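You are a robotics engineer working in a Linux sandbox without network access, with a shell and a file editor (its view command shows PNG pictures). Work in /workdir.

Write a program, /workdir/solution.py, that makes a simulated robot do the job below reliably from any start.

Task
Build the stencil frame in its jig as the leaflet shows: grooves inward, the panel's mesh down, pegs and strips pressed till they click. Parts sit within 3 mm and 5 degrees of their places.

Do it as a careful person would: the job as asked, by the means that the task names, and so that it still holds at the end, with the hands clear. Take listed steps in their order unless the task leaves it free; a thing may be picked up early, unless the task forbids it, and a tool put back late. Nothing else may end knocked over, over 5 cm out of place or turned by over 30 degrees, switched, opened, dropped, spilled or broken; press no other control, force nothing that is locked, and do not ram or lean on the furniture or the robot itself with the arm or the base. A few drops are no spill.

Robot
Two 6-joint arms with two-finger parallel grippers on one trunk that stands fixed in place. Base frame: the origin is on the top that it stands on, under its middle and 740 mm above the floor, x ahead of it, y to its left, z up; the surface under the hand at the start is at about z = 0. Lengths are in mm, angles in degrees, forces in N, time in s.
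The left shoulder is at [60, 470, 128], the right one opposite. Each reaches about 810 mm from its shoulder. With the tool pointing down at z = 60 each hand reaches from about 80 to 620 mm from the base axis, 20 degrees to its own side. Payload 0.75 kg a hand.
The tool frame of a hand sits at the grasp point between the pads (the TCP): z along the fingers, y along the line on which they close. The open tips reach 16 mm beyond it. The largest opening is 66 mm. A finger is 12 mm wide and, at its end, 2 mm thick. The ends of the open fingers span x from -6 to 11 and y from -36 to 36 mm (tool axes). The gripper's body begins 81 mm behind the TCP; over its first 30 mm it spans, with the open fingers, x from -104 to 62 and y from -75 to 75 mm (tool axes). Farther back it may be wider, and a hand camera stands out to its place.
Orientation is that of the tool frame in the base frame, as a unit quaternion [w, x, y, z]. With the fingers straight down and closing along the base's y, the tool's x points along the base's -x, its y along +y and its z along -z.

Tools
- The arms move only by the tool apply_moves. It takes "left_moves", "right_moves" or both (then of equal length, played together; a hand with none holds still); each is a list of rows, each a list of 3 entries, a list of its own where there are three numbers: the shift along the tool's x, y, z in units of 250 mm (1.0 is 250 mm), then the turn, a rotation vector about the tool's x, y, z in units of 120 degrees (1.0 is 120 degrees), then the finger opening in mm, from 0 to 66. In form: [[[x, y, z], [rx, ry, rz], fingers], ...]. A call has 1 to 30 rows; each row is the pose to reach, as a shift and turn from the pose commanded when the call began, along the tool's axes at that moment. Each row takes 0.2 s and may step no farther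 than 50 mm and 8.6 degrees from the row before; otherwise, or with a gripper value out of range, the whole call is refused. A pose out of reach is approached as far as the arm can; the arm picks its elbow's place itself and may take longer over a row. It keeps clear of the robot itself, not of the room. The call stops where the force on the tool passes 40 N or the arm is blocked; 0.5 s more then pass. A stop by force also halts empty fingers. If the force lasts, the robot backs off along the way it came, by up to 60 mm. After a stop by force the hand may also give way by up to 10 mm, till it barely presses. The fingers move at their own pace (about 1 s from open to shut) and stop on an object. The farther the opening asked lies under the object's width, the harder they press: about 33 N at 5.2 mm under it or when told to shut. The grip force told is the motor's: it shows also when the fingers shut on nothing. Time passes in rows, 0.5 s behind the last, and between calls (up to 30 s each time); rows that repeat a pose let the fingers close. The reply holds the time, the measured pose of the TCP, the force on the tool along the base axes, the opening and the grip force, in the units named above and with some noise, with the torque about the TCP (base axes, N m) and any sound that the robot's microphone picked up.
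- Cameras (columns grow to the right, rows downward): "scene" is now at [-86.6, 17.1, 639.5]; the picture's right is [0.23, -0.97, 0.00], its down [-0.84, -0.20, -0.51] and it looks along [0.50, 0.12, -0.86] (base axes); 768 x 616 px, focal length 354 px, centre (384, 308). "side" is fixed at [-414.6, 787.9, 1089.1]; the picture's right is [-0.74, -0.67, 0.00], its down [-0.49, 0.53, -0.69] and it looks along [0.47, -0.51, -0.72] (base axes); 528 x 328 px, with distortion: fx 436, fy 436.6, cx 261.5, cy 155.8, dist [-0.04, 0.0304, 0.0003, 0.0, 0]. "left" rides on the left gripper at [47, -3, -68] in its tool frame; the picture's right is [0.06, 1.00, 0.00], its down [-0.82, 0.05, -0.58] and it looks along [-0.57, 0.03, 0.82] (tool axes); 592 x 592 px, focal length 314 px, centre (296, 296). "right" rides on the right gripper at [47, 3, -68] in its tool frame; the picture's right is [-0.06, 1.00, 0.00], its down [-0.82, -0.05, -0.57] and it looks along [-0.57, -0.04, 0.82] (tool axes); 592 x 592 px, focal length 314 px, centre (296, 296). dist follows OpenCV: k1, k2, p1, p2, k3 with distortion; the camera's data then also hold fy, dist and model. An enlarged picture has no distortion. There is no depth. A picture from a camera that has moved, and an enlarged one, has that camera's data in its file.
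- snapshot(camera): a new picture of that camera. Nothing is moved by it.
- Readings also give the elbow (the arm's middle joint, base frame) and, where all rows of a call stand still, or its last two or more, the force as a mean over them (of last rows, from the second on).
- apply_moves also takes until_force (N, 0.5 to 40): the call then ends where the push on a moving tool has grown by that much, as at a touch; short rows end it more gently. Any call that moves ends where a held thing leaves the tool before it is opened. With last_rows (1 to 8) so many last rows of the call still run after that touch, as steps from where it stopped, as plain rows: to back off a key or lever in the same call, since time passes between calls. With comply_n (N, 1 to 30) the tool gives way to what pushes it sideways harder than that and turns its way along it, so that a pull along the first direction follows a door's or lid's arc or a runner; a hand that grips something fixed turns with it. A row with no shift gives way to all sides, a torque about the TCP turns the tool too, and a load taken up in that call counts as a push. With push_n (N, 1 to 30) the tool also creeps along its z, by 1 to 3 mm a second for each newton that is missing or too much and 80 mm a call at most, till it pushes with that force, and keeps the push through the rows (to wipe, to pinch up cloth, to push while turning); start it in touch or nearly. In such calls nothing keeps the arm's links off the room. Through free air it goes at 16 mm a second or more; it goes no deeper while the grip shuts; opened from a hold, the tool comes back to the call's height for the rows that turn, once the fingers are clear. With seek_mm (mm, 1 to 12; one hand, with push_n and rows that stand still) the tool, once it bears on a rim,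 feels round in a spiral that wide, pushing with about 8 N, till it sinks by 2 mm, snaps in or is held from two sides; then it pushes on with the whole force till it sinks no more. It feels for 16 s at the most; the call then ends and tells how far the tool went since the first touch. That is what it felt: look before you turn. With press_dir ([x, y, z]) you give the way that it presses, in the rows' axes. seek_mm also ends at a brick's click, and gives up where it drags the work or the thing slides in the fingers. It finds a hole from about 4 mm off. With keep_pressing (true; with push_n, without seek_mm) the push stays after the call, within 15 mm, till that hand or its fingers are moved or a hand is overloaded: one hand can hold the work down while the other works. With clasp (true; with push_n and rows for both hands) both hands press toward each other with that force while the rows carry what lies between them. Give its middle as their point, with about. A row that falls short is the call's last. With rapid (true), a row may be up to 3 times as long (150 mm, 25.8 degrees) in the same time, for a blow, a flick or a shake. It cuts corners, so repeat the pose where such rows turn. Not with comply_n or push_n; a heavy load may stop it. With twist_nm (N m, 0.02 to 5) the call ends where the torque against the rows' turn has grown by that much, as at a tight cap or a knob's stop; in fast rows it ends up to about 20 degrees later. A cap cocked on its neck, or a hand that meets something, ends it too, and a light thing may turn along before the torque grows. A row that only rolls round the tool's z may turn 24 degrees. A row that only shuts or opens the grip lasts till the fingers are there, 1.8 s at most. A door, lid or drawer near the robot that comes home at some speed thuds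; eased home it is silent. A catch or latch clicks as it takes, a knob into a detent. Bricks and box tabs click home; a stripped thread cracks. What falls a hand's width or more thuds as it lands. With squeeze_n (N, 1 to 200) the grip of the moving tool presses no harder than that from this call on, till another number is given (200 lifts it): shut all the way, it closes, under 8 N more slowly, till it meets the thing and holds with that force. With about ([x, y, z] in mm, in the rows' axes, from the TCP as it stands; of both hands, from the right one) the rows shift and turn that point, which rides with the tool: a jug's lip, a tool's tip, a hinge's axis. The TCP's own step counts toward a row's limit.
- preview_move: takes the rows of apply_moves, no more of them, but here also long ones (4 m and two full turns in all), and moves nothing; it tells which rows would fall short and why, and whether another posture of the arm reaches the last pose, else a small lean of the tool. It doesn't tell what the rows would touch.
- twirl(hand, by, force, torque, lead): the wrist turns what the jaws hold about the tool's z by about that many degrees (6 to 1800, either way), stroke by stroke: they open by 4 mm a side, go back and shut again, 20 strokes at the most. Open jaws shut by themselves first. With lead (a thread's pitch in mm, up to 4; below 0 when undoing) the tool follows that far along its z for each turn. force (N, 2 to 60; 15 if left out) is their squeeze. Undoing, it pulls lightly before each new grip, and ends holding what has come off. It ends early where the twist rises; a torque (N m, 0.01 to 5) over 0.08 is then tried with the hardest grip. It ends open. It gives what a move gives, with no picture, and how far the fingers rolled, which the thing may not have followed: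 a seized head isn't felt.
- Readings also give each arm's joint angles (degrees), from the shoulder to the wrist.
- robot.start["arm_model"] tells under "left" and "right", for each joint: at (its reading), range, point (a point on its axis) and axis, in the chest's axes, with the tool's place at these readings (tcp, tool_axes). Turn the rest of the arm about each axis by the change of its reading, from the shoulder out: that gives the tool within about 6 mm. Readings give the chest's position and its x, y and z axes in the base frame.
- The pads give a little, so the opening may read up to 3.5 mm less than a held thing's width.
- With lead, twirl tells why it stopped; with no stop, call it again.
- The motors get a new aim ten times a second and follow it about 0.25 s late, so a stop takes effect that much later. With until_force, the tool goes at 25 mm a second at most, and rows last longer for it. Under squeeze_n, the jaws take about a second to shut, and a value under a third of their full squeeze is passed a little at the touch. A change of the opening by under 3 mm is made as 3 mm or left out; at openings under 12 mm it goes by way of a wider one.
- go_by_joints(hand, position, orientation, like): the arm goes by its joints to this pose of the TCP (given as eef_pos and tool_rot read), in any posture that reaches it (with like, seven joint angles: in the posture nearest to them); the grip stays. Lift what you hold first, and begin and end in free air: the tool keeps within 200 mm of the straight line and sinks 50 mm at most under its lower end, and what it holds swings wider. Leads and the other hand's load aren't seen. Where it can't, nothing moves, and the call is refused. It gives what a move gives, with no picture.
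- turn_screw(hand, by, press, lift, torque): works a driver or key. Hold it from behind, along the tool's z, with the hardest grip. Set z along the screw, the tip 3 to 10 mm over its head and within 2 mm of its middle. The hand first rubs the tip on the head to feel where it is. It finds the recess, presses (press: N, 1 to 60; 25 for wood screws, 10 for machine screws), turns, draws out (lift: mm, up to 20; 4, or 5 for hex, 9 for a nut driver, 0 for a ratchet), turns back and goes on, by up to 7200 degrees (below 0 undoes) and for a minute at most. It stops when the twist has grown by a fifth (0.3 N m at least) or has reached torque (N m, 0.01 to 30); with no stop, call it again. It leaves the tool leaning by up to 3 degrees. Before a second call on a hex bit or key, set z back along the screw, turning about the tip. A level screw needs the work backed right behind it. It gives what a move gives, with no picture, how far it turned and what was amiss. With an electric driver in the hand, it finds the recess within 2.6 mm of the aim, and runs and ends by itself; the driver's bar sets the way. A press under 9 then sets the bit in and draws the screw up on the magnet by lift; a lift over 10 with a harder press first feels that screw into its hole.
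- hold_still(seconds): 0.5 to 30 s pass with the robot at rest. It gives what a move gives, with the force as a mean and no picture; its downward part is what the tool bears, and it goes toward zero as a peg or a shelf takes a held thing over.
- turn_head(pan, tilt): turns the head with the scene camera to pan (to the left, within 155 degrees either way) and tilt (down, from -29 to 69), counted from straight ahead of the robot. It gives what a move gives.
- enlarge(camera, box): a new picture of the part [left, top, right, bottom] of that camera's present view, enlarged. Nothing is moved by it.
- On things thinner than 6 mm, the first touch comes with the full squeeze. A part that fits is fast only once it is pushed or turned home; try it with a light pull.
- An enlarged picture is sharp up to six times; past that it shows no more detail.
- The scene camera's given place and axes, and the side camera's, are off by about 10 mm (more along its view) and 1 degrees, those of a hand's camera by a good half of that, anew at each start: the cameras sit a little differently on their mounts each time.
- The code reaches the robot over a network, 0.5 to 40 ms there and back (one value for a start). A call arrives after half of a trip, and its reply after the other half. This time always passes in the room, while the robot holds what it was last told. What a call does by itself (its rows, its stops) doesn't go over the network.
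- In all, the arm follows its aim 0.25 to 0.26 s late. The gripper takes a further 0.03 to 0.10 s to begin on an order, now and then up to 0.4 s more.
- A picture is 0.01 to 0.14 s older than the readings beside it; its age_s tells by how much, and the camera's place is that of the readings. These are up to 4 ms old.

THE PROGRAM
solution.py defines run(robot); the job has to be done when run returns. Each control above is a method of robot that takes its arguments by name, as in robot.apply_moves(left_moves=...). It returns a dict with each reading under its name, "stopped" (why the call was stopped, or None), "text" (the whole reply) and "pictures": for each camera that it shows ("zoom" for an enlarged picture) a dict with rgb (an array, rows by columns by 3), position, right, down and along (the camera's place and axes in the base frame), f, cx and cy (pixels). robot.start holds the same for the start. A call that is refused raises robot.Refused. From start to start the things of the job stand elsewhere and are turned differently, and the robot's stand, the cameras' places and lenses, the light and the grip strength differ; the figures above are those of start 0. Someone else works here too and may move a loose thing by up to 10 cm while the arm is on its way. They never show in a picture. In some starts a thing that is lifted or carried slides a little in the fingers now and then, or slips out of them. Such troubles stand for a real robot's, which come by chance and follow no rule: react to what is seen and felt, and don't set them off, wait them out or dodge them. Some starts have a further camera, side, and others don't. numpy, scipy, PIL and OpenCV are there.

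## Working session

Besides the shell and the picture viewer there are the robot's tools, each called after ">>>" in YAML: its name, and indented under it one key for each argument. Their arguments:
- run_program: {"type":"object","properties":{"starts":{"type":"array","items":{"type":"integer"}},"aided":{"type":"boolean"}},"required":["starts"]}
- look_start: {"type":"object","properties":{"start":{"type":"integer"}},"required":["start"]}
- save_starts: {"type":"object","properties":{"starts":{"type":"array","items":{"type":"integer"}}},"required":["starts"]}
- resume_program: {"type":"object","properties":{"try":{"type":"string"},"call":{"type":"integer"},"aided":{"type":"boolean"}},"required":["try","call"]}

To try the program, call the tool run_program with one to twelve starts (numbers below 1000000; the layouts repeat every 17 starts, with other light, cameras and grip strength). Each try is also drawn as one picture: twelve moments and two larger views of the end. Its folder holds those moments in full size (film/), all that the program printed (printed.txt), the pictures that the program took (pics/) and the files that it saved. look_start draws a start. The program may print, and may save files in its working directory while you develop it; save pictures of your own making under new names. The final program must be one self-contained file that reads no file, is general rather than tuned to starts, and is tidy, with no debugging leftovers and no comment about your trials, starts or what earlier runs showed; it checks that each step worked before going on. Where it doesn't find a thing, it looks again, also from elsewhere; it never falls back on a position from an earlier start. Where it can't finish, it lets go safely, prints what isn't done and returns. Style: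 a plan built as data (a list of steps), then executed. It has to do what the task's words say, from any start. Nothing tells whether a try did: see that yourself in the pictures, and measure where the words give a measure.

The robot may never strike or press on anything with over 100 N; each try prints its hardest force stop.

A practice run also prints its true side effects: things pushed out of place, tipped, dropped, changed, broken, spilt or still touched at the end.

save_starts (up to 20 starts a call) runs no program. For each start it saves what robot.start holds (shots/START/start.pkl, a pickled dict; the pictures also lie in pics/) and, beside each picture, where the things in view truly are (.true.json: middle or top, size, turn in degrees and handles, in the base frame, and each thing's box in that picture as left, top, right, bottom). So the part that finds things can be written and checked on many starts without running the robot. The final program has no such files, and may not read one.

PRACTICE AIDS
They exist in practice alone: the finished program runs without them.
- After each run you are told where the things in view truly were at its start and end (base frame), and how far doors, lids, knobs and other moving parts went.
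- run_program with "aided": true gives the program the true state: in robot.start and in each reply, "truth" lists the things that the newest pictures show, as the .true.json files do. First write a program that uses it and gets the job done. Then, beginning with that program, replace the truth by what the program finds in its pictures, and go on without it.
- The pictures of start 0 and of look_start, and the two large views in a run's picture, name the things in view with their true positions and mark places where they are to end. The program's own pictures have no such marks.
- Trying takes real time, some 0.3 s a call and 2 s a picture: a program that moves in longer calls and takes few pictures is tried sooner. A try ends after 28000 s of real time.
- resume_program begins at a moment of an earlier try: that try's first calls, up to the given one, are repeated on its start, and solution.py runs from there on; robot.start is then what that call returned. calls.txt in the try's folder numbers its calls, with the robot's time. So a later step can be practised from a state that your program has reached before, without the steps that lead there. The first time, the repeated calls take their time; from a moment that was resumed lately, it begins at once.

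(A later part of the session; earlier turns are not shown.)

```bash
cd /workdir && wc -l src/*.py && cat src/c_parts.py src/k_grasp.py
```

```text
    11 src/0_head.py
    92 src/a_math.py
   117 src/b_shape.py
   101 src/c_parts.py
   248 src/d_fit.py
   101 src/e_arm.py
    68 src/f_terrain.py
   206 src/g_hand.py
   106 src/h_survey.py
   251 src/i_find.py
   168 src/j_room.py
   200 src/k_grasp.py
   378 src/l_cell.py
   112 src/m_plan.py
   216 src/n_watch.py
   383 src/o_skill.py
    86 src/p_job.py
  2844 total
# ---------------------------------------------------------------- the kit and the gripper

SLOT_Y = 5.05       # a bar's slots lie this far from its middle, on the side of its groove
FLOOR = 23.0        # height of the jig's floor
BOARD_TOP = 9.0


def slot(x):
    return block(x - 30.5, x + 30.5, SLOT_Y - 3.1, SLOT_Y + 3.1, 0, 10)


def make_long_bar():
    return Shape([block(-130, 130, -17, 17, -10, 0), block(-95, 95, -17, 17, 0, 5), block(-95, 95, -17, 12, 5, 10)],
                 [slot(-45), slot(45)], [rim(x, 0, 0, 4.5, 1, -1, count=24) for x in (-113, 113)], 'wood')


def make_short_bar():
    return Shape([block(-65.3, 65.3, -17, 17, -10, 0), block(-100, 100, -17, 17, 0, 5), block(-100, 100, -17, 12, 5, 10),
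                  block(71, 100, 12, 17, 5, 10), block(-100, -71, 12, 17, 5, 10)],
                 [slot(0)], [rim(x, 0, 10, 4.5, 1, -1, count=24) for x in (-83, 83)], 'wood')


def make_panel():
    def ring(x, y, z0, z1, **how):
        return [block(-x, x, 59, y, z0, z1, **how), block(-x, x, -y, -59, z0, z1, **how),
                block(89, x, -59, 59, z0, z1, **how), block(-x, -89, -59, 59, z0, z1, **how)]
    metal = ring(99.5, 69.5, 5.5, 10, bevel=0.5) + ring(95, 65, -10, 5.5)
    shape = Shape(metal + [block(-89, 89, -59, 59, -10, -8.4)], step=3, motley=metal)
    printed_dots = [rim(30.26 * i, 0, -8.4, 11.78, 1, 0, count=30) for i in range(-2, 3)]
    shape.edges = np.vstack([shape.edges[shape.edges[:, 2] > 9]] + printed_dots)       # the walls mirror their surroundings
    return shape


def make_peg():
    return Shape([drum(0, 0, 9, 3, 15), drum(0, 0, 3.9, -13, 3), drum(0, 0, 2.7, -15, -13, 3.9)], [],
                 [rim(0, 0, 15, 9, 1, bevel=2.0), rim(0, 0, 3, 9, -1), rim(0, 0, -15, 2.7, -1, count=16),
                  flank(9, 3.5, 12.5), flank(3.9, -12.5, 2.5)], 'black')


def make_strip():
    tip = Solid(outline(-28.8, 28.8, -1.85, 1.85, -8.5), outline(-30, 30, -2.6, 2.6, -6.8))
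    return Shape([block(-34, 34, -11.5, 11.5, 0.5, 8.5, bevel=1.0), block(-30, 30, -2.6, 2.6, -6.8, 0.5), tip],
                 colour='blue', step=1.5)


def make_corners():
    def profile(inner, outer):
        return [(inner, FLOOR), (outer, FLOOR), (outer, 32), (inner + 3, 32), (inner, 27.8)]
    solids = []
    for mirror in itertools.product((1, -1), (1, -1), (1,)):
        solids.append(Solid(*[np.array([(x, y, z) for x, z in profile(131, 144.2)]) * mirror for y in (69.9, 114.1)]))
        solids.append(Solid(*[np.array([(x, y, z) for y, z in profile(101, 114.1)]) * mirror for x in (100, 130.2)]))
    return Shape(solids, colour='yellow', step=3)


def make_racks():
    return Shape([block(x - 36, x + 36, y - 9, y + 9, BOARD_TOP, 19.5) for x, y in RACK_SLOTS]
                 + [block(191.5, 398.5, -149, -121, BOARD_TOP, 22.6)],
                 [block(x - 31.2, x + 31.2, y - 3.2, y + 3.2, 12, 19.5) for x, y in RACK_SLOTS], [], 'wood', step=4)


def make_fingers(opening):
    """Both fingers in the tool's axes; only the straight ends have edges that are fitted."""
    sections = [(16, -1.45, 8.45, 0, 2.1), (-24, -15, 16.9, 3.6, 17.4), (-38, -20, 29, 4.5, 23), (-81, -25, 29, 5, 26)]
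    solids = []
    for side in (1, -1):
        cuts = [np.array(outline(x0, x1, y0 + opening / 2, y1 + opening / 2, z)) * (1, side, 1)
                for z, x0, x1, y0, y1 in sections]
        solids += [Solid(cuts[i + 1], cuts[i], edged=i == 0) for i in range(3)]
        solids[-3].edges = solids[-3].edges[4:]
    return Shape(solids, colour='black', step=1.0)


@functools.lru_cache(maxsize=None)
def fingers_at(tenths):
    return make_fingers(tenths / 10)


RACK_SLOTS = list(itertools.product((235, 355), (-75, -28, 19)))
SHAPES = {'long bar': make_long_bar(), 'short bar': make_short_bar(), 'panel': make_panel(),
          'peg': make_peg(), 'strip': make_strip()}
PLACES = {'long bar': [pose(rot_z(180), (0, 83.3, 33)), pose(at=(0, -83.3, 33))],
          'short bar': [pose(rot_z(90), (113, 0, 33)), pose(rot_z(-90), (-113, 0, 33))],
          'peg': [pose(at=(x, y, 40)) for x in (113, -113) for y in (83, -83)],
          'panel': [pose(at=(0, 0, 32.5))],
          'strip': [pose(at=(x, y, 42.5)) for x in (45, -45) for y in (83.3 - SLOT_Y, SLOT_Y - 83.3)]
          + [pose(rot_z(90), (x, 0, 42.5)) for x in (113 - SLOT_Y, SLOT_Y - 113)]}
CORNERS, RACKS = make_corners(), make_racks()
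JIG = Shape([block(-146, 146, -116, 116, BOARD_TOP, FLOOR, bevel=0.8)], colour='dark', step=8)
BOARD = Shape([block(-440, 440, -165, 165, 0, BOARD_TOP, bevel=0.8)], step=12)
STATION = [(shape, ORIGIN) for shape in (CORNERS, JIG, RACKS, BOARD)]
LEAFLET = Solid(outline(-215, 215, 177, 380, 0), outline(-215, 215, 332, 380, 265), edged=False)
WALL = Solid(outline(-800, 800, 372, 400, 0), outline(-800, 800, 372, 400, 900), edged=False)
BACKDROP = Shape([LEAFLET, WALL], motley=[LEAFLET, WALL])
PALM = Shape([block(-22, 27, -76, 76, -112, -72), block(27, 63, -13, 13, -90, -58), block(-104, -22, -33, 33, -130, -81),
              block(-36, 36, -36, 36, -230, -112)], step=50)
PEDESTALS = Shape([drum(0, 0, 56, 0, 60)] + [drum(60, y, radius, 0, top) for y in (-470, 470)
                                             for radius, top in ((120, 10), (80, 78), (42, 170))], colour='black')
POLE = Shape([drum(-20, 0, 55, 0, 900)])
KEEP_OUT = Shape([drum(0, 0, 107, 0, 67), drum(0, 0, 34, 0, 153)])      # what an arm shuns round its own foot
BODY = [(POLE, ORIGIN)] + [(KEEP_OUT, pose(at=(60, y, 0))) for y in (-470, 470)]
# ---------------------------------------------------------------- ways of holding the parts

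PINCH = np.array([3.5, 0, 11])      # the middle of the pads' ends, in the tool's axes
TIP_ROOM = 0.7                      # what is to stay free under the fingers
LEEWAY = 2.5                        # what may be missing from the usual margins where nothing better is to be had
X, Y, Z = np.eye(3)


def bar_pinches(reach):
    places = list(itertools.product(range(-reach, reach + 1, 25), (1, -1)))
    return ([((x, 0, -side), Y, -side * Z, 45, 34, abs(x) / 50) for x, side in places]
            + [((x, 0, 6 * side), Y, -side * Z, 0, 34, 5 + abs(x) / 25) for x, side in places]
            + [((x, -1.25 - 1.25 * side, 11 * side), Y, -side * Z, 0, 31.5 - 2.5 * side, 9 + abs(x) / 25) for x, side in places]
            + [((x, 8 * side, 0), Z, -side * Y, 45, 20, 1 + abs(x) / 50) for x, side in places])


# Where the pads meet, the axis they close along, the way they come, how far that may lean, width, cost.
PINCHES = {
    'long bar': bar_pinches(75),
    'short bar': bar_pinches(50),
    'panel': [((x, 64.25, 7), Y, -Z, 45, 10.5, abs(x) / 50) for x in (-60, -30, 0, 30, 60)]
    + [((94.25, y, 7), X, -Z, 45, 10.5, 1 + abs(y) / 50) for y in (-30, 0, 30)],
    'peg': [((0, 0, 9.5), Y, -Z, 120, 18, 0), ((0, 0, -8), Y, Z, 120, 7.8, 0.3), ((2, 0, -7), Y, -X, 30, 7.8, 1.5),
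            ((10, 0, 9), Z, -X, 0, 12, 3.2), ((1, 0, 0), Z, -X, 0, 30, 2.5)],
    'strip': [((x, 0, z), Y, -Z, 60, 23, abs(x) / 30 + (z - 5.5) / 2) for x in (-22, -11, 0, 11, 22) for z in (5.5, 7.5)]
    + [((x, 0, 5.5), Y, -Z, 45, 23, 5) for x in (-30, 30)]
    + [((x, 0, 1.5), Y, Z, 60, 23, 0.5 + abs(x) / 30) for x in (-22, 0, 22)]
    + [((x, 0, -5.5), Y, Z, 45, 5.2, 1 + abs(x) / 30) for x in (-18, 0, 18)]
    + [((x, 10, 4.5), Z, -Y, 30, 8, 1 + abs(x) / 30) for x in (-22, -11, 0, 11, 22)]}
SYMMETRY = {'long bar': 1, 'short bar': 1, 'panel': 2, 'strip': 2, 'peg': 24}       # turns about z that change nothing


def alike(kind):
    return np.array([pose(rot_z(360 * i / SYMMETRY[kind])) for i in range(SYMMETRY[kind])])


def grippers_apart(tools, opening, other_opening):
    """The room between a gripper at each of some poses and another one at the origin; palms count as larger."""
    room = apart(tools, opening, [(PALM, ORIGIN)]).min(0) - 8
    fingers, palm = apart(tools, opening, [(fingers_at(round(other_opening) * 10), ORIGIN)])
    return np.min([room, fingers, palm - 8], 0)


class Grasps:
    """The tool's poses in a part's frame by which it can be held; those that its symmetry makes alike are adjacent."""

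    def __init__(self, kind):
        shape, rows = SHAPES[kind], []
        for place, axis, way, lean, width, cost in PINCHES[kind]:
            for angle, spin in itertools.product(range(-lean, lean + 1, 15), (0,) if kind == 'peg' and lean > 90 else (0, 180)):
                grip = pose(np.c_[np.cross(axis, way), axis, way] @ rot_y(angle) @ rot_z(spin), place) @ pose(at=-PINCH)
                skin = carry(inverse(grip), shape.skin(4))
                if PALM.distance(skin).min() > 8 and fingers_at(round(width) * 10 + 60).distance(skin).min() > 0.9:
                    rows += [(turned @ grip, width, cost) for turned in alike(kind)]
        self.kind = kind
        self.grips, self.widths, self.costs = (np.array(column) for column in zip(*rows))

    def hold(self, hand, index):
        return Hold(hand, self.grips[index], self.widths[index], self.widths[index] + TAKING_ROOM, None)

    def best_alike(self, costs):
        copies = SYMMETRY[self.kind]
        return np.repeat(costs.reshape(-1, copies).min(1), copies)


GRASPS = {kind: Grasps(kind) for kind in KIT}


def strain(arm, tools, leeway=0):
    """A cost for coming near the limits of the joints, at some poses and on the way there."""
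    spare = np.minimum(joint_room(arm.joints(tools)), joint_room(arm.joints(tools @ back(STAND_BACK))) + 3)
    return np.where(spare > 5 - leeway, 10 / np.clip(spare, 2, 25), np.inf)


def standing(hand, tools, widths, room, leeway=0):
    """The cost of having the gripper at each of some poses near the table, and how far it may open there."""
    costs = strain(hand.arm, tools, leeway) + 5 * (1 + tools[:, 2, 2])
    costs[(tools[:, 2, 2] > -0.4 + leeway / 50) | (joint_room(hand.arm.joints(shifted(tools, 35 * UP))) < 1 - leeway)] = np.inf
    crowding, openings = np.full(len(tools), np.inf), np.zeros(len(tools))
    for width in np.unique(widths):
        index = np.flatnonzero(np.isfinite(costs) & (widths == width))
        index = index[room.for_fingers(tools[index], width, 1) > TIP_ROOM - leeway]
        over, beside = room.for_arm(hand.arm, hand.arm.joints(tools[index]), width + 14)
        beside = np.minimum(beside, room.for_arm(hand.arm, hand.arm.joints(tools[index] @ back(STAND_BACK)), width + 14)[1] + 3)
        tight = 15 / np.clip(over, 2, 30) + 10 * ramp(beside, 30, 8) + 12 * ramp(beside, 12.5, 9.5)
        costs[index] += np.where(np.minimum(over, beside) > 5 - leeway, tight, np.inf)
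        for side, margin, penalty in ((7, 4, 0), (5, 2, 1), (3.5, 1, 3)):
            height = room.for_fingers(tools[index], width + 2 * side, margin)
            cost = penalty + 1.5 / np.clip(height, TIP_ROOM, 3) + np.maximum(TIP_ROOM - height, 0)
            better = (height > TIP_ROOM - leeway) & (cost < crowding[index])
            crowding[index[better]], openings[index[better]] = cost[better], width + 2 * side
            index = index[height <= TIP_ROOM]
    return costs + crowding, openings


def shortfall(room, tool, *openings):
    """How much higher than at some pose a tool has to be for its fingers to touch nothing."""
    return np.clip(TIP_ROOM - min(room.for_fingers(tool, opening, 1) for opening in openings), 0, LEEWAY)


def arms_apart(hand, postures, other, other_postures):
    """The distance between the middle lines of both forearms and wrists."""
    def line(arm, q):
        elbow, wrist, tool = arm.chain(q)
        palm = tool[..., :3, 3] - 110 * tool[..., :3, 2]
        return np.stack([elbow + (wrist - elbow) * s for s in (0, 0.25, 0.5, 0.75, 1)] + [palm], -2)
    return norm(line(hand.arm, postures)[..., None, :] - line(other.arm, other_postures)[..., None, :, :], axis=-1).min((-1, -2))


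@functools.lru_cache(maxsize=None)
def meeting_poses():
    """Poses for a part between the hands, low over the mat, in the base's frame."""
    rng = np.random.default_rng(2)
    turns = np.vstack([Rotation.random(4000, rng).as_matrix(),
                       [turn(np.r_[rng.normal(0, 12, 2), 0]) @ rot_z(rng.uniform(0, 360)) for _ in range(1500)]])
    return np.array([pose(rot, rng.uniform((170, -70, 90), (330, 70, 230))) for rot in turns])


def meeting(kind, giver, grip, taker, next_grip, room):
    """The best pose at which one hand can take a part from the other, or None."""
    poses = giver.arm.base @ meeting_poses()
    costs = meeting_poses()[:, :3, 3] @ (0.008, 0, 0.015) + (1 - poses[:, 2, 2]) * {'panel': 12, 'peg': 0}.get(kind, 1)
    for hand, at in ((giver, grip), (taker, next_grip)):
        tools = poses @ at
        costs = costs + 2 * strain(hand.arm, tools) + 2 * (1 + tools[:, 2, 2]) ** 2
    for at in poses[np.argsort(costs)[:min(np.isfinite(costs).sum(), 60)]]:
        first, second = (hand.arm.joints(at @ g @ np.array([ORIGIN, back(STAND_BACK)])) for hand, g in ((giver, grip), (taker, next_grip)))
        if (min(room.for_arm(giver.arm, first, WIDE).min(), room.for_arm(taker.arm, second, WIDE).min(),
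                room.wider(12).clearance(carry(at, SHAPES[kind].skin(10)))) > 35
                and arms_apart(giver, first[0], taker, second[0]) > 115):
            return at
    return None


Hold = collections.namedtuple('Hold', 'hand grip width opening at')     # at: the part's pose when it is taken
HAND_OVER = 3.0     # the cost of passing a part to the other hand
TAKING_ROOM = 12    # how much wider than the part the fingers open for it


def wrists_apart(grips, next_grips):
    return norm((grips @ back(110))[..., :3, 3] - (next_grips @ back(110))[..., :3, 3], axis=-1)


def passing(grips, widths, next_grips, next_widths, least=2.5):
    """For pairs of grips, the cost of passing a part from the first to the second."""
    seen, wrists = inverse(grips) @ next_grips, wrists_apart(grips, next_grips)
    widths, next_widths = np.broadcast_arrays(widths, next_widths)
    room = np.where(wrists > 120 + 4 * least, np.inf, 0)
    for a, b in set(zip(widths, next_widths)):
        for mine, theirs, stand in ((a, b + TAKING_ROOM, 0), (a + TAKING_ROOM, b, 0), (a, b + TAKING_ROOM, 25)):
            live = (room > least) & (widths == a) & (next_widths == b)
            tools = seen[live] @ back(stand)
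            room[live] = np.min([room[live], grippers_apart(tools, theirs, mine), grippers_apart(inverse(tools), mine, theirs)], 0)
    return np.where(room > least, HAND_OVER + 6 / np.clip(room, 2, 12) + ramp(wrists, 180, 130), np.inf)


def two_holds(grasps, starts, taker, finish, limit):
    """Chains of holds in which the other hand takes the part and seats it, the cheapest first."""
    grips, widths = np.array([h.grip for _, h in starts]), np.array([h.width for _, h in starts])
    costs = np.array([c for c, _ in starts])[:, None] + finish + grasps.costs
    costs[wrists_apart(grips[:, None], grasps.grips) < 130] = np.inf
    order = np.argsort(costs, axis=None)[:min((costs < limit - HAND_OVER).sum(), 6000)]
    for first in range(0, len(order), 400):
        a, b = np.unravel_index(order[first:first + 400], costs.shape)
        totals = costs[a, b] + passing(grips[a], widths[a], grasps.grips[b], grasps.widths[b])
        for k in np.argsort(totals)[:min((totals < limit).sum(), 25)]:
            yield totals[k], [starts[a[k]][1], grasps.hold(taker, b[k])]


def three_holds(grasps, starts, helper, finish, limit):
    """Chains of holds in which the other hand takes the part and gives it back, the cheapest first."""
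    def row(grip, width):
        return passing(grip, width, grasps.grips, grasps.widths) + grasps.costs / 2

    ends = finish + grasps.costs
    if starts[0][0] + ends.min() + 2 * HAND_OVER + 1 < limit:
        lasts = np.argsort(ends[::SYMMETRY[grasps.kind]])[:5] * SYMMETRY[grasps.kind]
        firsts = starts[:2] + list({h.width: (c, h) for c, h in starts[:1:-1]}.values())
        onward = grasps.best_alike(np.min([row(grasps.grips[i], grasps.widths[i]) + ends[i] for i in lasts], 0))
        totals = np.array([c + row(h.grip, h.width) + onward for c, h in firsts])
        for k in np.argsort(totals, axis=None)[:min((totals < limit).sum(), 25)]:
            a, b = np.unravel_index(k, totals.shape)
            yield totals[a, b], [firsts[a][1], grasps.hold(helper, b)]


def chain_of_holds(kind, starts, finish, hands, room):
    """The cost of the cheapest way to a place from one of some first holds, and its first one or two holds.

    starts lists a cost, the cost of seating from there and a hold; finish has that cost for each hand and grasp.
    """
    best = min(((cost + seating, [hold]) for cost, seating, hold in starts), key=lambda way: way[0], default=(np.inf, None))
    best = best if np.isfinite(best[0]) else (np.inf, None)
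    for chains, (giver, taker) in itertools.product((two_holds, three_holds), (hands, hands[::-1])):
        own = sorted(((cost, hold) for cost, _, hold in starts if hold.hand is giver), key=lambda start: start[0])
        for total, (first, second) in chains(GRASPS[kind], own, taker, finish[taker if chains is two_holds else giver], best[0]) if own else ():
            at = meeting(kind, giver, first.grip, taker, second.grip, room)
            if at is not None:
                best = total, [first, second._replace(at=at)]
                break
    return best
```

```bash
cd /workdir && cat src/m_plan.py src/o_skill.py
```

```text
# ---------------------------------------------------------------- where the parts go, and by which hands

LET_GO = {'long bar': 1.3, 'short bar': 1.3, 'peg': 5, 'panel': 10.5, 'strip': 3}       # height over its place at which a part is left


def free_places(cell, kind):
    return [i for i in cell.open_places(kind) if not any(Part(kind, PLACES[kind][i]).overlaps(p) for p in cell.loose())]


def seating(cell, kind, hand, grips, widths, room, leeway=0):
    """For each free place and each grip, the cost of setting the part down there and the opening to let it go."""
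    return {i: standing(hand, shifted(PLACES[kind][i], LET_GO[kind] * UP) @ grips, widths, room, leeway) for i in free_places(cell, kind)}


def finishing(cell, kind, room):
    """For each hand and grasp, the least cost of seating a part."""
    grasps, out = GRASPS[kind], {}
    for hand in cell.hands:
        costs = [costs for costs, _ in seating(cell, kind, hand, grasps.grips, grasps.widths, room).values()]
        out[hand] = grasps.best_alike(np.min(costs + [np.inf + grasps.costs], 0))
    return out


def attitudes(cell, part):
    """The poses by which a part may be taken, with their costs: a tilted strip rights itself between the pads."""
    at = part.pose
    if part.kind == 'peg':
        axis = at[:3, 2]
        level = unit(np.cross(UP if abs(axis[2]) < 0.9 else X, axis))
        return [(pose(np.c_[np.cross(level, axis), level, axis], at[:3, 3]), 0)]
    racked = at[2, 2] > 0.9 and norm(carry(inverse(cell.board), at[:3, 3])[:2] - RACK_SLOTS, axis=1).min() < 6
    rolls = (0, 10, -10, 20, -20) if part.kind == 'strip' and not racked else (0,)
    return [(at @ pose(at=4.5 * Z) @ pose(rot_x(roll)) @ pose(at=-4.5 * Z), abs(roll) / 5) for roll in rolls]


def first_holds(cell, part, leeway=0):
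    """The cost, the number of the grasp and the hold for each way of picking a part up; shuffled where that has failed."""
    grasps, room, out = GRASPS[part.kind], cell.room(part), []
    poses, extras = zip(*attitudes(cell, part))
    for hand in cell.hands:
        costs, openings = np.moveaxis([standing(hand, at @ grasps.grips, grasps.widths, room, leeway) for at in poses], 1, 0)
        costs = costs + np.array(extras)[:, None] + grasps.costs + leeway
        costs += cell.mishaps_near(part) * (cell.rng.uniform(0, 2) + cell.rng.uniform(0, 2, len(grasps.costs)))
        out += [(costs[k, i], i, Hold(hand, grasps.grips[i], grasps.widths[i], openings[k, i], poses[k]))
                for i, k in enumerate(costs.argmin(0)) if np.isfinite(costs[k, i])]
    return out if out or leeway else first_holds(cell, part, LEEWAY)


def plan_pick(cell, part, onward):
    """The first hold on a lying part: one from which it can go on to a place, if that is wanted and possible."""
    room, firsts = cell.room(part), first_holds(cell, part)
    if not firsts:
        raise Trouble(f'there is no way to take a {part.kind}')
    if onward:
        finish = finishing(cell, part.kind, room)
        _, holds = chain_of_holds(part.kind, [(c, finish[hold.hand][i], hold) for c, i, hold in firsts], finish, cell.hands, room)
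        say('  pick', part.kind, part.pose[:3, 3], 'tilt', angle_between(part.pose[:3, 2], UP), 'cost', _, [(h.hand.name, float(h.width), float(h.opening), round(angle_between((h.at @ h.grip)[:3, 2], -UP))) for h in holds or ()])
        if holds:
            return holds[0]
    return min(firsts, key=lambda first: first[0])[2]


def covered(cell, part):
    """Whether another part lies on this one."""
    return cell.room(part).terrain.clearance(carry(part.pose, part.shape.skin(5))) < -4 and any(
        other.pose[2, 3] > part.pose[2, 3] + 2 and other.touches(part, 2) for other in cell.loose())


def next_part(cell, kind):
    """The part to take next: any that strays in the jig, else the easiest of a kind, else one that is in its way."""
    def effort(part):
        return min((cost for cost, _, _ in first_holds(cell, part)), default=np.inf) + 6 * covered(cell, part) + 3 * cell.mishaps_near(part)

    strays = [p for p in cell.loose() if (np.abs(carry(p.pose, p.shape.skin(10))[:, :2]) < (131, 101)).all(1).any()]
    for parts in (strays, cell.loose(kind)):
        efforts = [effort(p) for p in parts]
        if np.isfinite(efforts).any():
            return parts[np.argmin(efforts)]
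    nearest = [p for p in cell.loose() if any(p is not w and p.touches(w, 25) for w in cell.loose(kind)) and np.isfinite(effort(p))]
    if not nearest:
        for part in cell.loose(kind):
            if cell.examine(cell.nearer_hand(part.pose[:3, 3]), part) and not first_holds(cell, part):
                cell.doubt(part)
        raise Trouble(f'there is no way to take a {kind}')
    return min(nearest, key=effort)


def resting_place(cell, hand):
    """A pose of the tool, and an opening, at which the part in a hand can be let go just over a bare spot of the table."""
    part, room, rng, count = hand.held, cell.room(), cell.rng, 12000
    turns = np.array([rot_z(yaw) @ RESTING[part.kind][i] @ rot_z(roll * (part.kind == 'peg')) @ hand.grip[:3, :3] for yaw, roll, i
                      in zip(*rng.uniform(0, 360, (2, count)), rng.integers(len(RESTING[part.kind]), size=count))])
    turns[::2] = Rotation.from_rotvec(rng.normal(0, 0.3, (count // 2, 3))).as_matrix() @ turns[::2]
    tools = np.tile(ORIGIN, (count, 1, 1))
    spots = rng.uniform((130, -150, 0), (600, 550, 0), (count, 3)) * (1, hand.side, 1)
    tools[:, :3, :3], tools[:, :3, 3] = turns, carry(cell.base, spots)
    tools = tools[tools[:, 2, 2] < -0.4]
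    skins = carry(tools @ inverse(hand.grip), part.shape.skin(8 if part.kind in SMALL else 20))
    under = room.terrain.clearance(skins)
    lift = np.maximum(1.5 - under, 1 - room.for_fingers(tools, hand.width + 14, 4))
    uneven = [(room.wider(-m).clearance(skins[:, :, None]) - room.wider(m).clearance(skins[:, :, None])).max(1) > 1 for m in (14, 24, 35)]
    bare = ~uneven[0] & (skins[..., 2].min(1) - under < BOARD_TOP + 1)
    tools, fall = shifted(tools, lift[:, None] * UP)[bare], (under + lift)[bare]
    costs, openings = standing(hand, tools, np.full(len(tools), hand.width), room)
    costs += 3 * np.sum(uneven, 0)[bare]
    poses = tools @ inverse(hand.grip)
    costs += fall / 2 + np.array([oddness(part.kind, at) for at in poses]) / 3 + 3 * (poses[:, 2, 2] < 0.9) * (part.kind != 'peg')
    costs[distance_from(room.posts(hand.arm), carry(poses, part.shape.box)) < 70] = np.inf
    costs += norm(carry(inverse(cell.base), poses[:, :3, 3])[:, :2] - (300, 0), axis=1) / 150
    if not np.isfinite(costs).any():
        raise Trouble(f'there is no room to put a {part.kind} down')
    return tools[costs.argmin()], openings[costs.argmin()]
# ---------------------------------------------------------------- picking, passing, seating and pressing

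ENTRY = {'long bar': 9, 'short bar': 10, 'peg': 18, 'panel': 15.5, 'strip': 9}       # height over its place at which a part goes in
SLACK = {'long bar': (0.7, 0.7, 1.5, 0.8, 0.8, 0.35), 'short bar': (0.5, 0.5, 1.5, 0.7, 0.7, 0.4),
         'peg': (0.6, 0.6, 1.8, 2.5, 2.5, 8), 'panel': (0.6, 0.6, 1.8, 0.9, 0.9, 0.35), 'strip': (0.5, 0.5, 1.6, 1.5, 1.5, 0.8)}
REACHING = (1.0, 1.0, 1.0, 2.5, 2.5, 2.5)
LAYING = (0.33, 0.33, 1.0, 0.6, 0.6, 0.16)
AROUND = [(0, 0), (0, 0), (0, 0), (0.6, 0.6), (-0.6, -0.6), (0.6, -0.6), (-0.6, 0.6), (0, 1.3), (0, -1.3), (1.3, 0), (-1.3, 0)]
NUDGES = {**dict.fromkeys(KIT, AROUND),     # where a part is tried, along and across its place; a short bar clear of the shoulders
          'short bar': [(along, -2.2) for along in (0, 0, 0.7, -0.7, 1.3, -1.3, 0.3, -0.3)]}
WELL_LAID = {'long bar': (1.2, 2.5), 'short bar': (1.9, 2.5), 'panel': (3.5, 3.5)}      # how far aside and how high a corner may end
AHEAD = (0, 0.7)        # a peg is left so far beyond its place: pressing draws it toward the robot
FORCES = (5, 9, 13, 17, 21, 25, 29, 33)


def reach_for(hand, goal, kind):
    """Brings the open fingers round a part, along their length."""
    if hand.slide(goal @ back(18), 15):
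        hand.settle(goal @ back(18), PINCH, np.multiply(REACHING, (1.3, 1.3, 3, 1, 1, 1)), 3)
    left = hand.settle(goal, PINCH, REACHING, 6) if hand.sure and hand.slide(goal, 7, 1) else math.inf
    say('    reach', left, gap(goal @ pose(at=PINCH), hand.tool @ pose(at=PINCH)))
    if left > (3 if kind in SMALL else 5):
        raise Trouble('something is in the way of the fingers')


def close_on(hand, part, hold):
    hand.set_fingers(0, 2)
    say('    close', hold.width, hand.opening, hand.reply[hand.name + '_grasp_force'])
    if not max(hold.width - 5, 1) < hand.opening < hold.width + 3:
        hand.set_fingers(hold.opening)
        raise Trouble(f'the fingers missed a {part.kind}')
    hand.held, hand.width = part, hand.opening


def centred(hand, at, hold):
    """The grip on a part that was at a pose, once the pads have drawn it into line between them."""
    step = gap(ORIGIN, inverse(at @ hold.grip @ pose(at=PINCH)) @ hand.tool @ pose(at=PINCH)) * (1, 0, 1, 0, 1, 0)
    return hold.grip @ pose(at=PINCH) @ nudged(ORIGIN, step) @ pose(at=-PINCH)


def wring_out(hand, middle):
    """Draws a standing peg out of its seat, turning it to and fro: it may sit so tight that it would lift the board."""
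    start, risen = hand.tool, 0

    def turned(angles, heights):
        return hand.arm.joints(np.array([pose(rot_z(a), middle + h * UP) @ pose(at=-middle) @ start for a, h in zip(angles, heights)]))

    def limit(angles):
        postures = turned(angles, 0 * angles + 8)
        fine = (joint_room(postures) > 1) & (np.abs(np.diff(np.vstack([hand.q, postures]), axis=0)).max(1) < 25)
        return np.r_[0, angles][np.cumprod(fine).sum()]

    ends = [0] + [limit(np.arange(5, 61, 5) * way) for way in (-1, 1)] * 6
    for first, last in zip(ends, ends[1:]):
        steps = np.linspace(0, 1, abs(last - first) // 7 + 2)[1:]
        hand.follow(turned(first + steps * (last - first), risen + steps * 2))
        risen = min(risen + 2, hand.tool[2, 3] - start[2, 3] + 3)
        say('    wring', last, risen, hand.tool[2, 3] - start[2, 3], hand.reply[hand.name + '_ft_force'], hand.opening)
        if risen > 13:
            break
    hand.follow(turned(np.linspace(last, 0, 10), np.linspace(risen, risen + 3, 10)))


def pick_up(cell, part, onward):
    """Takes a loose part and lifts it. Gives the hand that holds it."""
    for _ in range(4):
        hold = plan_pick(cell, part, onward)
        hand = hold.hand
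        cell.park(cell.other(hand))
        hand.asked = float(hold.opening)
        cell.travel(hand, hand.arm.joints(hold.at @ hold.grip @ back(STAND_BACK)), 3)
        before = [at for at, _ in attitudes(cell, part)]
        if not watch_lying(cell, hand, part):
            if cell.examine(hand, part):
                cell.mishaps.append(part.pose[:3, 3])
                continue
            raise Trouble(f'a {part.kind} is no longer where it was')
        now = [at for at, _ in attitudes(cell, part)]
        if len(now) == len(before):
            at = now[np.argmin([norm(b - hold.at) for b in before])]
            costs, openings = standing(hand, np.array([at @ hold.grip]), np.array([hold.width]), cell.room(part), LEEWAY)
            if np.isfinite(costs[0]) and norm(gap(at, hold.at) / (6, 6, 6, 10, 10, 10)) < 1:
                break
    else:
        raise Trouble(f'a {part.kind} cannot be made out')
    hand.asked = float(openings[0])
    reach_for(hand, shifted(at @ hold.grip, shortfall(cell.room(part), at @ hold.grip, hold.width, hand.asked) * UP), part.kind)
    grip, as_it_lay = centred(hand, at, hold), inverse(part.pose) @ hand.tool
    close_on(hand, part, hold)
    hand.grip = grip
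    if part.kind == 'peg' and part.pose[2, 2] > 0.95 and cell.room(part).wider(7).clearance(carry(part.pose, [(0, 0, -15)])) < -3:
        wring_out(hand, part.pose[:3, 3])
    hand.slide(shifted(hand.tool, 30 * UP), 10, 2)
    watch_held(cell, hand, grips=[as_it_lay] if part.kind == 'strip' else [])
    return hand


def hand_over(cell, giver, hold):
    """Passes a part to the other hand, unless a close look shows that the two grips don't go together."""
    part, taker = giver.held, hold.hand
    cell.park(taker)
    cell.travel(giver, giver.arm.joints(hold.at @ giver.grip))
    taker.asked = float(hold.opening)
    cell.travel(taker, taker.arm.joints(giver.tool @ inverse(giver.grip) @ hold.grip @ back(STAND_BACK)), 3)
    at = watch_held(cell, giver, taker)[taker] @ part.pose
    if not np.isfinite(passing(giver.grip, giver.width, hold.grip[None], [hold.width], 1.0)[0]):
        return
    try:
        reach_for(taker, at @ hold.grip, part.kind)
        grip = centred(taker, at, hold)
        close_on(taker, part, hold)
    except Trouble as trouble:
        print(f'passing a {part.kind}: {trouble}')
        cell.draw_back(taker, 2)
        watch_held(cell, giver, taker)
        return
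    taker.grip, giver.held = grip, None
    giver.set_fingers(giver.width + TAKING_ROOM + 2, 1)
    cell.draw_back(giver, 2)
    watch_held(cell, taker, giver)


def set_down(cell, hand):
    """Lays the part in a hand on a bare spot of the table."""
    tool, opening = resting_place(cell, hand)
    say('  set down', hand.held.kind, (tool @ inverse(hand.grip))[:3, 3], (tool @ inverse(hand.grip))[2, :3])
    cell.park(cell.other(hand))
    cell.travel(hand, hand.arm.joints(shifted(tool, 35 * UP)))
    hand.slide(tool, 6, 1)
    let_go(cell, hand, opening)


def let_go(cell, hand, opening):
    hand.held.pose, hand.held = hand.tool @ inverse(hand.grip), None
    hand.set_fingers(opening, 1)
    cell.draw_back(hand, 3)


def height_over(hand, place):
    """How far the part in a hand is above a place."""
    return (hand.tool @ inverse(hand.grip))[2, 3] - place[2, 3]


def foot_of(hand):
    """The middle of the held part's underside, in the tool's axes."""
    return carry(inverse(hand.grip), hand.held.shape.low * Z)


def enter(hand, place):
    """Lines a part up just over its place and lowers it gently. Gives how deep it went in; -inf if it was blocked."""
    kind, foot = hand.held.kind, foot_of(hand)
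    q = hand.arm.joints(shifted(place, (ENTRY[kind] - 0.5) * UP) @ hand.grip)
    down = np.array([0, -1 / hand.arm.slopes(q, foot)[2, 1], 0, 0, 0, 0])      # the shoulder alone lowers it most exactly
    hover = hand.arm.tool(q - 3.5 * down)
    hand.slide(hover, 6)
    left = hand.settle(hover, foot, SLACK[kind]) if hand.sure else math.inf
    say('    hover', left, gap(hover @ pose(at=foot), hand.tool @ pose(at=foot)))
    if not np.isfinite(left):
        hand.sure = False
        return -math.inf
    hand.ease(down * (height_over(hand, place) - ENTRY[kind] + 5), 4)
    say('    enter', height_over(hand, place) - ENTRY[kind], gap(place, hand.tool @ inverse(hand.grip)), carry(hand.tool, foot)[:2] - place[:2, 3])
    return ENTRY[kind] - height_over(hand, place)


def push_in(hand, place, height):
    """Pushes a peg or a strip in, down to a height over its place. Tells whether it went."""
    foot = foot_of(hand)
    lowest = place[2, 3] + hand.held.shape.low[2] + height + 1
    tool = shifted(place, min(height_over(hand, place), 8) * UP) @ hand.grip
    return carry(hand.tool, foot)[2] < lowest or hand.bear_down(tool, foot, FORCES[:4], lowest, 3) < lowest or hand.clicked


def pin(hand, hole, place, height):
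    """Takes a peg from the upper bar's hole on into the lower one's, and draws both bars into line with it."""
    foot, over = foot_of(hand), shifted(hole, 11.5 * UP) @ hand.grip
    hand.slide(over, 3)
    dbg = hand.settle(over, foot, SLACK['peg'], 5)
    say('    lower', dbg, gap(over @ pose(at=foot), hand.tool @ pose(at=foot)))
    if height_over(hand, hole) > 14.2 or not push_in(hand, hole, height):
        return False
    say('    pinned', gap(place, hand.tool @ inverse(hand.grip))[:3])
    hand.settle(shifted(place, np.r_[AHEAD, height_over(hand, place)]) @ hand.grip, foot, SLACK['peg'], 4)
    say('    drawn', gap(place, hand.tool @ inverse(hand.grip))[:3])
    return True


def seat(cell, hand, index, turned, opening):
    """Puts the part in a hand into a place and lets it go; keeps it if it has turned too far in the fingers for that."""
    part, kind, room = hand.held, hand.held.kind, cell.room()
    over = shifted(place_of(cell, kind, index) @ turned, (ENTRY[kind] + 7) * UP)
    cell.park(cell.other(hand))
    cell.travel(hand, hand.arm.joints(shifted(over, 18 * UP) @ hand.grip))
    hand.slide(over @ hand.grip, 10, 3)
    watchers, hand.clicked = stand_by(cell, hand, over[:3, 3] + (part.shape.low[2] - 1) * UP), False

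    def aim():
        """Looks. Gives the place as the hand has to be sent to it: by the bars, by the long bars alone, and by the jig."""
        frame = watch_held(cell, *watchers, zoom=2 if kind in SMALL else 1)[hand]
        return frame @ [place_of(cell, kind, index), place_of(cell, kind, index, BARS[:1]), PLACES[kind][index]] @ turned

    def level_in(place):
        """Whether all of the part has gone in; one end may hang on the rim while the other turns in the fingers."""
        say('    level', off_place(part.shape, hand.tool @ inverse(hand.grip), place)[1] - LET_GO[kind])
        return off_place(part.shape, hand.tool @ inverse(hand.grip), place)[1] < LET_GO[kind] + 4.5

    def lay(place, height):
        hand.slide(shifted(place, (height + 0.7) * UP) @ hand.grip, 4, 3)
        place = aim()[0]
        if not level_in(place):
            return False
        dbg = hand.settle(shifted(place, height * UP) @ hand.grip, foot_of(hand), np.multiply(LAYING, 2 if kind == 'panel' else 1), 14)
        say('    lay', dbg, gap(shifted(place, height * UP), hand.tool @ inverse(hand.grip)), height)
        return True

    for nudge in NUDGES[kind] @ PLACES[kind][index][:3, :2].T:
        place, lower, proper = aim()
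        if cell.stray_bar(3.6):
            raise Trouble('a bar seems to have been pushed out of its place')
        lowest = shifted(place, LET_GO[kind] * UP) @ hand.grip
        if not np.isfinite(standing(hand, lowest[None], np.array([hand.width]), room, 2 * LEEWAY)[0][0]):
            say('    TURNED')
            return
        height = LET_GO[kind] + shortfall(room, lowest, hand.width, opening)
        depth = enter(hand, shifted(place, nudge))
        blocked = not hand.sure
        if kind == 'peg':
            went = depth > 2.5 and pin(hand, shifted(lower, nudge), proper, height)
        elif kind == 'strip':
            went = depth > 0.5 and push_in(hand, shifted(place, nudge), height) and (hand.clicked or level_in(aim()[0]))
        else:
            went = depth > min(2.5, ENTRY[kind] - height - 1) and lay(place, height)
        if went:
            break
        hand.slide(shifted(hand.tool, -height_over(hand, over) * UP), 5, 3)
        if blocked:
            raise Trouble(f'something is in the way of a {kind}')
        hand.make_sure()
    else:
        cell.jammed = True
        raise Trouble(f'a {kind} will not go in')
    left_at = LET_GO[kind] if kind in SMALL and not hand.clicked else 0
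    part.place, part.home = index, hand.clicked and kind in SMALL
    try:
        let_go(cell, hand, opening)
    finally:
        part.pose = shifted((PLACES[kind][index] if kind == 'peg' else place_of(cell, kind, index)) @ turned, left_at * UP)
    if kind == 'peg':
        cell.pinned(part)
    elif kind not in SMALL:
        check_seated(cell, part, part.pose, watchers)


def check_seated(cell, part, place, watchers):
    """Counts a bar or the panel as loose again unless it lies flat and well enough for what follows."""
    watch_seated(cell, part, watchers)
    aside, height = off_place(part.shape, part.pose, place)
    say('    seated', aside, height, gap(place, part.pose))
    if aside > WELL_LAID[part.kind][0] + 0.3 * part.tries or height > WELL_LAID[part.kind][1]:
        part.tries += 1
        cell.unseat(part)
    else:
        part.pose = nudged(place, gap(place, part.pose) * ON_THE_LEVEL)


def bring(cell, part):
    """Takes a part that is in a hand to a free place, from hand to hand if need be."""
    for _ in range(6):
        hand = next(h for h in cell.hands if h.held)
        room, turns = cell.room(), alike(part.kind)
        ways = seating(cell, part.kind, hand, turns @ hand.grip, np.full(len(turns), hand.width), room, LEEWAY)
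        cost, index, k = min(((costs.min(), index, costs.argmin()) for index, (costs, _) in ways.items()), default=(np.inf, 0, 0))
        start = Hold(hand, hand.grip, hand.width, None, None)
        keeping = cost - (8 if part.kind == 'panel' else 2)     # a part that is passed on may slip, the panel above all
        _, holds = chain_of_holds(part.kind, [(0, keeping, start)], finishing(cell, part.kind, room), cell.hands, room)
        say('  plan', hand.name, cost, _, index, holds and [(h.hand.name, float(h.width), round(angle_between(h.grip[:3, 2], -UP))) for h in holds])
        if holds is None:
            break
        if len(holds) > 1:
            hand_over(cell, hand, holds[1])
        else:
            seat(cell, hand, index, turns[k], ways[index][1][k])
            if not hand.held:
                return
    raise Trouble(f'a {part.kind} cannot be brought to its place')


def fit_part(cell, kind):
    """Fetches a part of a kind and seats it, or else clears away one that is in the way."""
    if not cell.loose(kind):
        seated = len(cell.seated(kind))
        cell.survey(cell.head_view())
        if not cell.loose(kind) and len(cell.seated(kind)) == seated:
            cell.look_around(kind)
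        if not cell.loose(kind):
            return
    part = next_part(cell, kind)
    origin = part.pose[:3, 3]
    try:
        hand = pick_up(cell, part, part.kind == kind)
    except Trouble:
        cell.mishaps.append(origin)
        raise
    if part.kind == kind:
        bring(cell, part)
    else:
        set_down(cell, hand)


def pressing_pose(cell, point, noise):
    """The hand, and the pose of its tool, that can best press down on a point with shut fingers."""
    tools = np.array([pose(turn(rot_z(way) @ X * lean) @ rot_z(yaw) @ DOWN) for yaw in range(0, 360, 30)
                      for lean in range(0, 41, 10) for way in range(0, 360 if lean else 1, 30)])
    ends = carry(tools, [(x, y, 16) for x in (-1.45, 8.45) for y in (-2.1, 2.1)])
    lowest = ends[..., 2] < ends[..., 2].min(1, keepdims=True) + 0.4
    tools = shifted(tools, point - (ends * lowest[..., None]).sum(1) / lowest.sum(1, keepdims=True))
    room, ways = cell.room(), []
    for hand in cell.hands:
        costs = standing(hand, shifted(tools, 9 * UP), np.zeros(len(tools)), room)[0] + 8 * (1 + tools[:, 2, 2])
        costs += np.nan_to_num(np.abs(hand.arm.joints(tools) - hand.q).max(1)) / 100 + cell.rng.uniform(0, noise)
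        ways.append((costs.min(), hand, tools[costs.argmin()]))
    cost, hand, tool = min(ways, key=lambda way: way[0])
    if not np.isfinite(cost):
        raise Trouble('neither hand can press there')
    return hand, tool


def press_part(cell, kind):
    """Presses a peg or a strip down till it clicks."""
    part = next(p for p in cell.seated(kind) if not p.home)
    along = (0, 14, -14)[part.tries % 3] * (kind == 'strip')
    top = carry(part.pose, (along, 0, part.shape.high[2]))
    home = PLACES[kind][part.place][2, 3] + part.shape.high[2]
    hand, tool = pressing_pose(cell, top, 3 * part.tries)
    tip = carry(inverse(tool), top)
    cell.park(cell.other(hand))
    hand.asked, hand.clicked = 0.0, False
    cell.travel(hand, hand.arm.joints(shifted(tool, 25 * UP)))
    hand.slide(shifted(tool, 4 * UP), 10)
    hand.settle(shifted(tool, 4 * UP), tip, (1, 1, 2, 4, 4, 8), 4)
    proud = hand.bear_down(tool, tip, FORCES, home - 4, 6) - home
    say('    pressed', hand.clicked, proud)
    part.tries += 3 if kind == 'strip' and proud > 7.5 else 1
    part.home = hand.clicked or part.tries > 2 and -1 < proud < (2 if kind == 'strip' else 1.3)
    if part.home:
        part.pose = shifted(part.pose, (home - top[2]) * UP)
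    hand.slide(shifted(hand.tool, 25 * UP), 12)
    if not part.home:
        look_again(cell, hand, part)
        raise Trouble(f'a {kind} has not clicked')


def look_again(cell, hand, part):
    """Finds out what has become of a part that did not click. After three tries, or one on the rim, it is to come out again."""
    hand.set_fingers(WIDE, 4)
    cell.parts.remove(part)
    cell.mishaps.append(part.pose[:3, 3])
    watch_seated(cell, part, [hand])
    part.place = None
    cell.take_in(part)
    if part.tries > 2:
        part.place, part.tries = None, 0


def centre_frame(cell):
    """Draws the finished frame, by the heads of two opposite pegs, away from the side to which a part is too far off."""
    cell.inspected, cell.centrings = False, cell.centrings + 1
    against = -cell.worst_offset() / 5
    for peg in [p for p in cell.seated('peg') if p.place in (0, 3)]:
        hold = min((first for first in first_holds(cell, peg) if first[2].width == 18), key=lambda first: first[0])[2]
        hand = hold.hand
        cell.park(cell.other(hand))
        hand.asked = float(hold.opening)
        cell.travel(hand, hand.arm.joints(hold.at @ hold.grip @ back(STAND_BACK)))
        reach_for(hand, hold.at @ hold.grip, 'peg')
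        goal = pose(hold.at[:3, :3], PLACES['peg'][peg.place][:3, 3] + against) @ centred(hand, hold.at, hold)
        try:
            hand.set_fingers(0, 2)
            dbg = hand.settle(goal, PINCH, SLACK['peg'], 5)
            say('    centred', hand.name, hand.opening, dbg, gap(goal @ pose(at=PINCH), hand.tool @ pose(at=PINCH)))
        finally:
            hand.set_fingers(hold.opening, 1)
        cell.draw_back(hand, 3)
```

```bash
cd /workdir && sed -n '395,450p' runs/040_start185/calls.txt | cut -c1-140
```

```text
395 672.9 s apply_moves
396 672.9 s snapshot
397 673.0 s snapshot
398 677.4 s apply_moves
399 678.5 s apply_moves
400 683.3 s apply_moves
401 683.4 s snapshot
402 683.4 s snapshot
403 684.8 s apply_moves
404 686.4 s apply_moves
405 687.5 s apply_moves
406 688.9 s apply_moves
407 690.0 s apply_moves
408 692.4 s apply_moves
409 692.4 s snapshot
410 692.5 s snapshot
411 697.0 s apply_moves
412 701.8 s apply_moves
413 706.6 s apply_moves
414 710.5 s apply_moves
415 712.5 s apply_moves
416 716.3 s apply_moves
417 716.4 s snapshot
418 716.4 s enlarge
419 717.8 s apply_moves
420 718.9 s apply_moves
421 720.5 s apply_moves
422 721.4 s apply_moves
423 722.6 s apply_moves
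424 723.7 s apply_moves
425 724.9 s apply_moves
426 726.0 s apply_moves
427 727.4 s apply_moves
428 728.5 s apply_moves
429 729.7 s apply_moves
430 730.8 s apply_moves
431 732.0 s apply_moves
432 733.1 s apply_moves
433 735.7 s apply_moves
434 740.6 s apply_moves
435 744.5 s apply_moves
436 748.7 s apply_moves
437 750.1 s apply_moves
438 751.2 s apply_moves
439 752.4 s apply_moves
440 753.7 s apply_moves
441 755.0 s apply_moves
442 756.2 s apply_moves
443 757.5 s apply_moves
444 762.5 s apply_moves
445 763.2 s apply_moves
446 767.4 s apply_moves
447 767.5 s snapshot
448 769.0 s apply_moves
449 770.1 s apply_moves
450 771.7 s apply_moves
```

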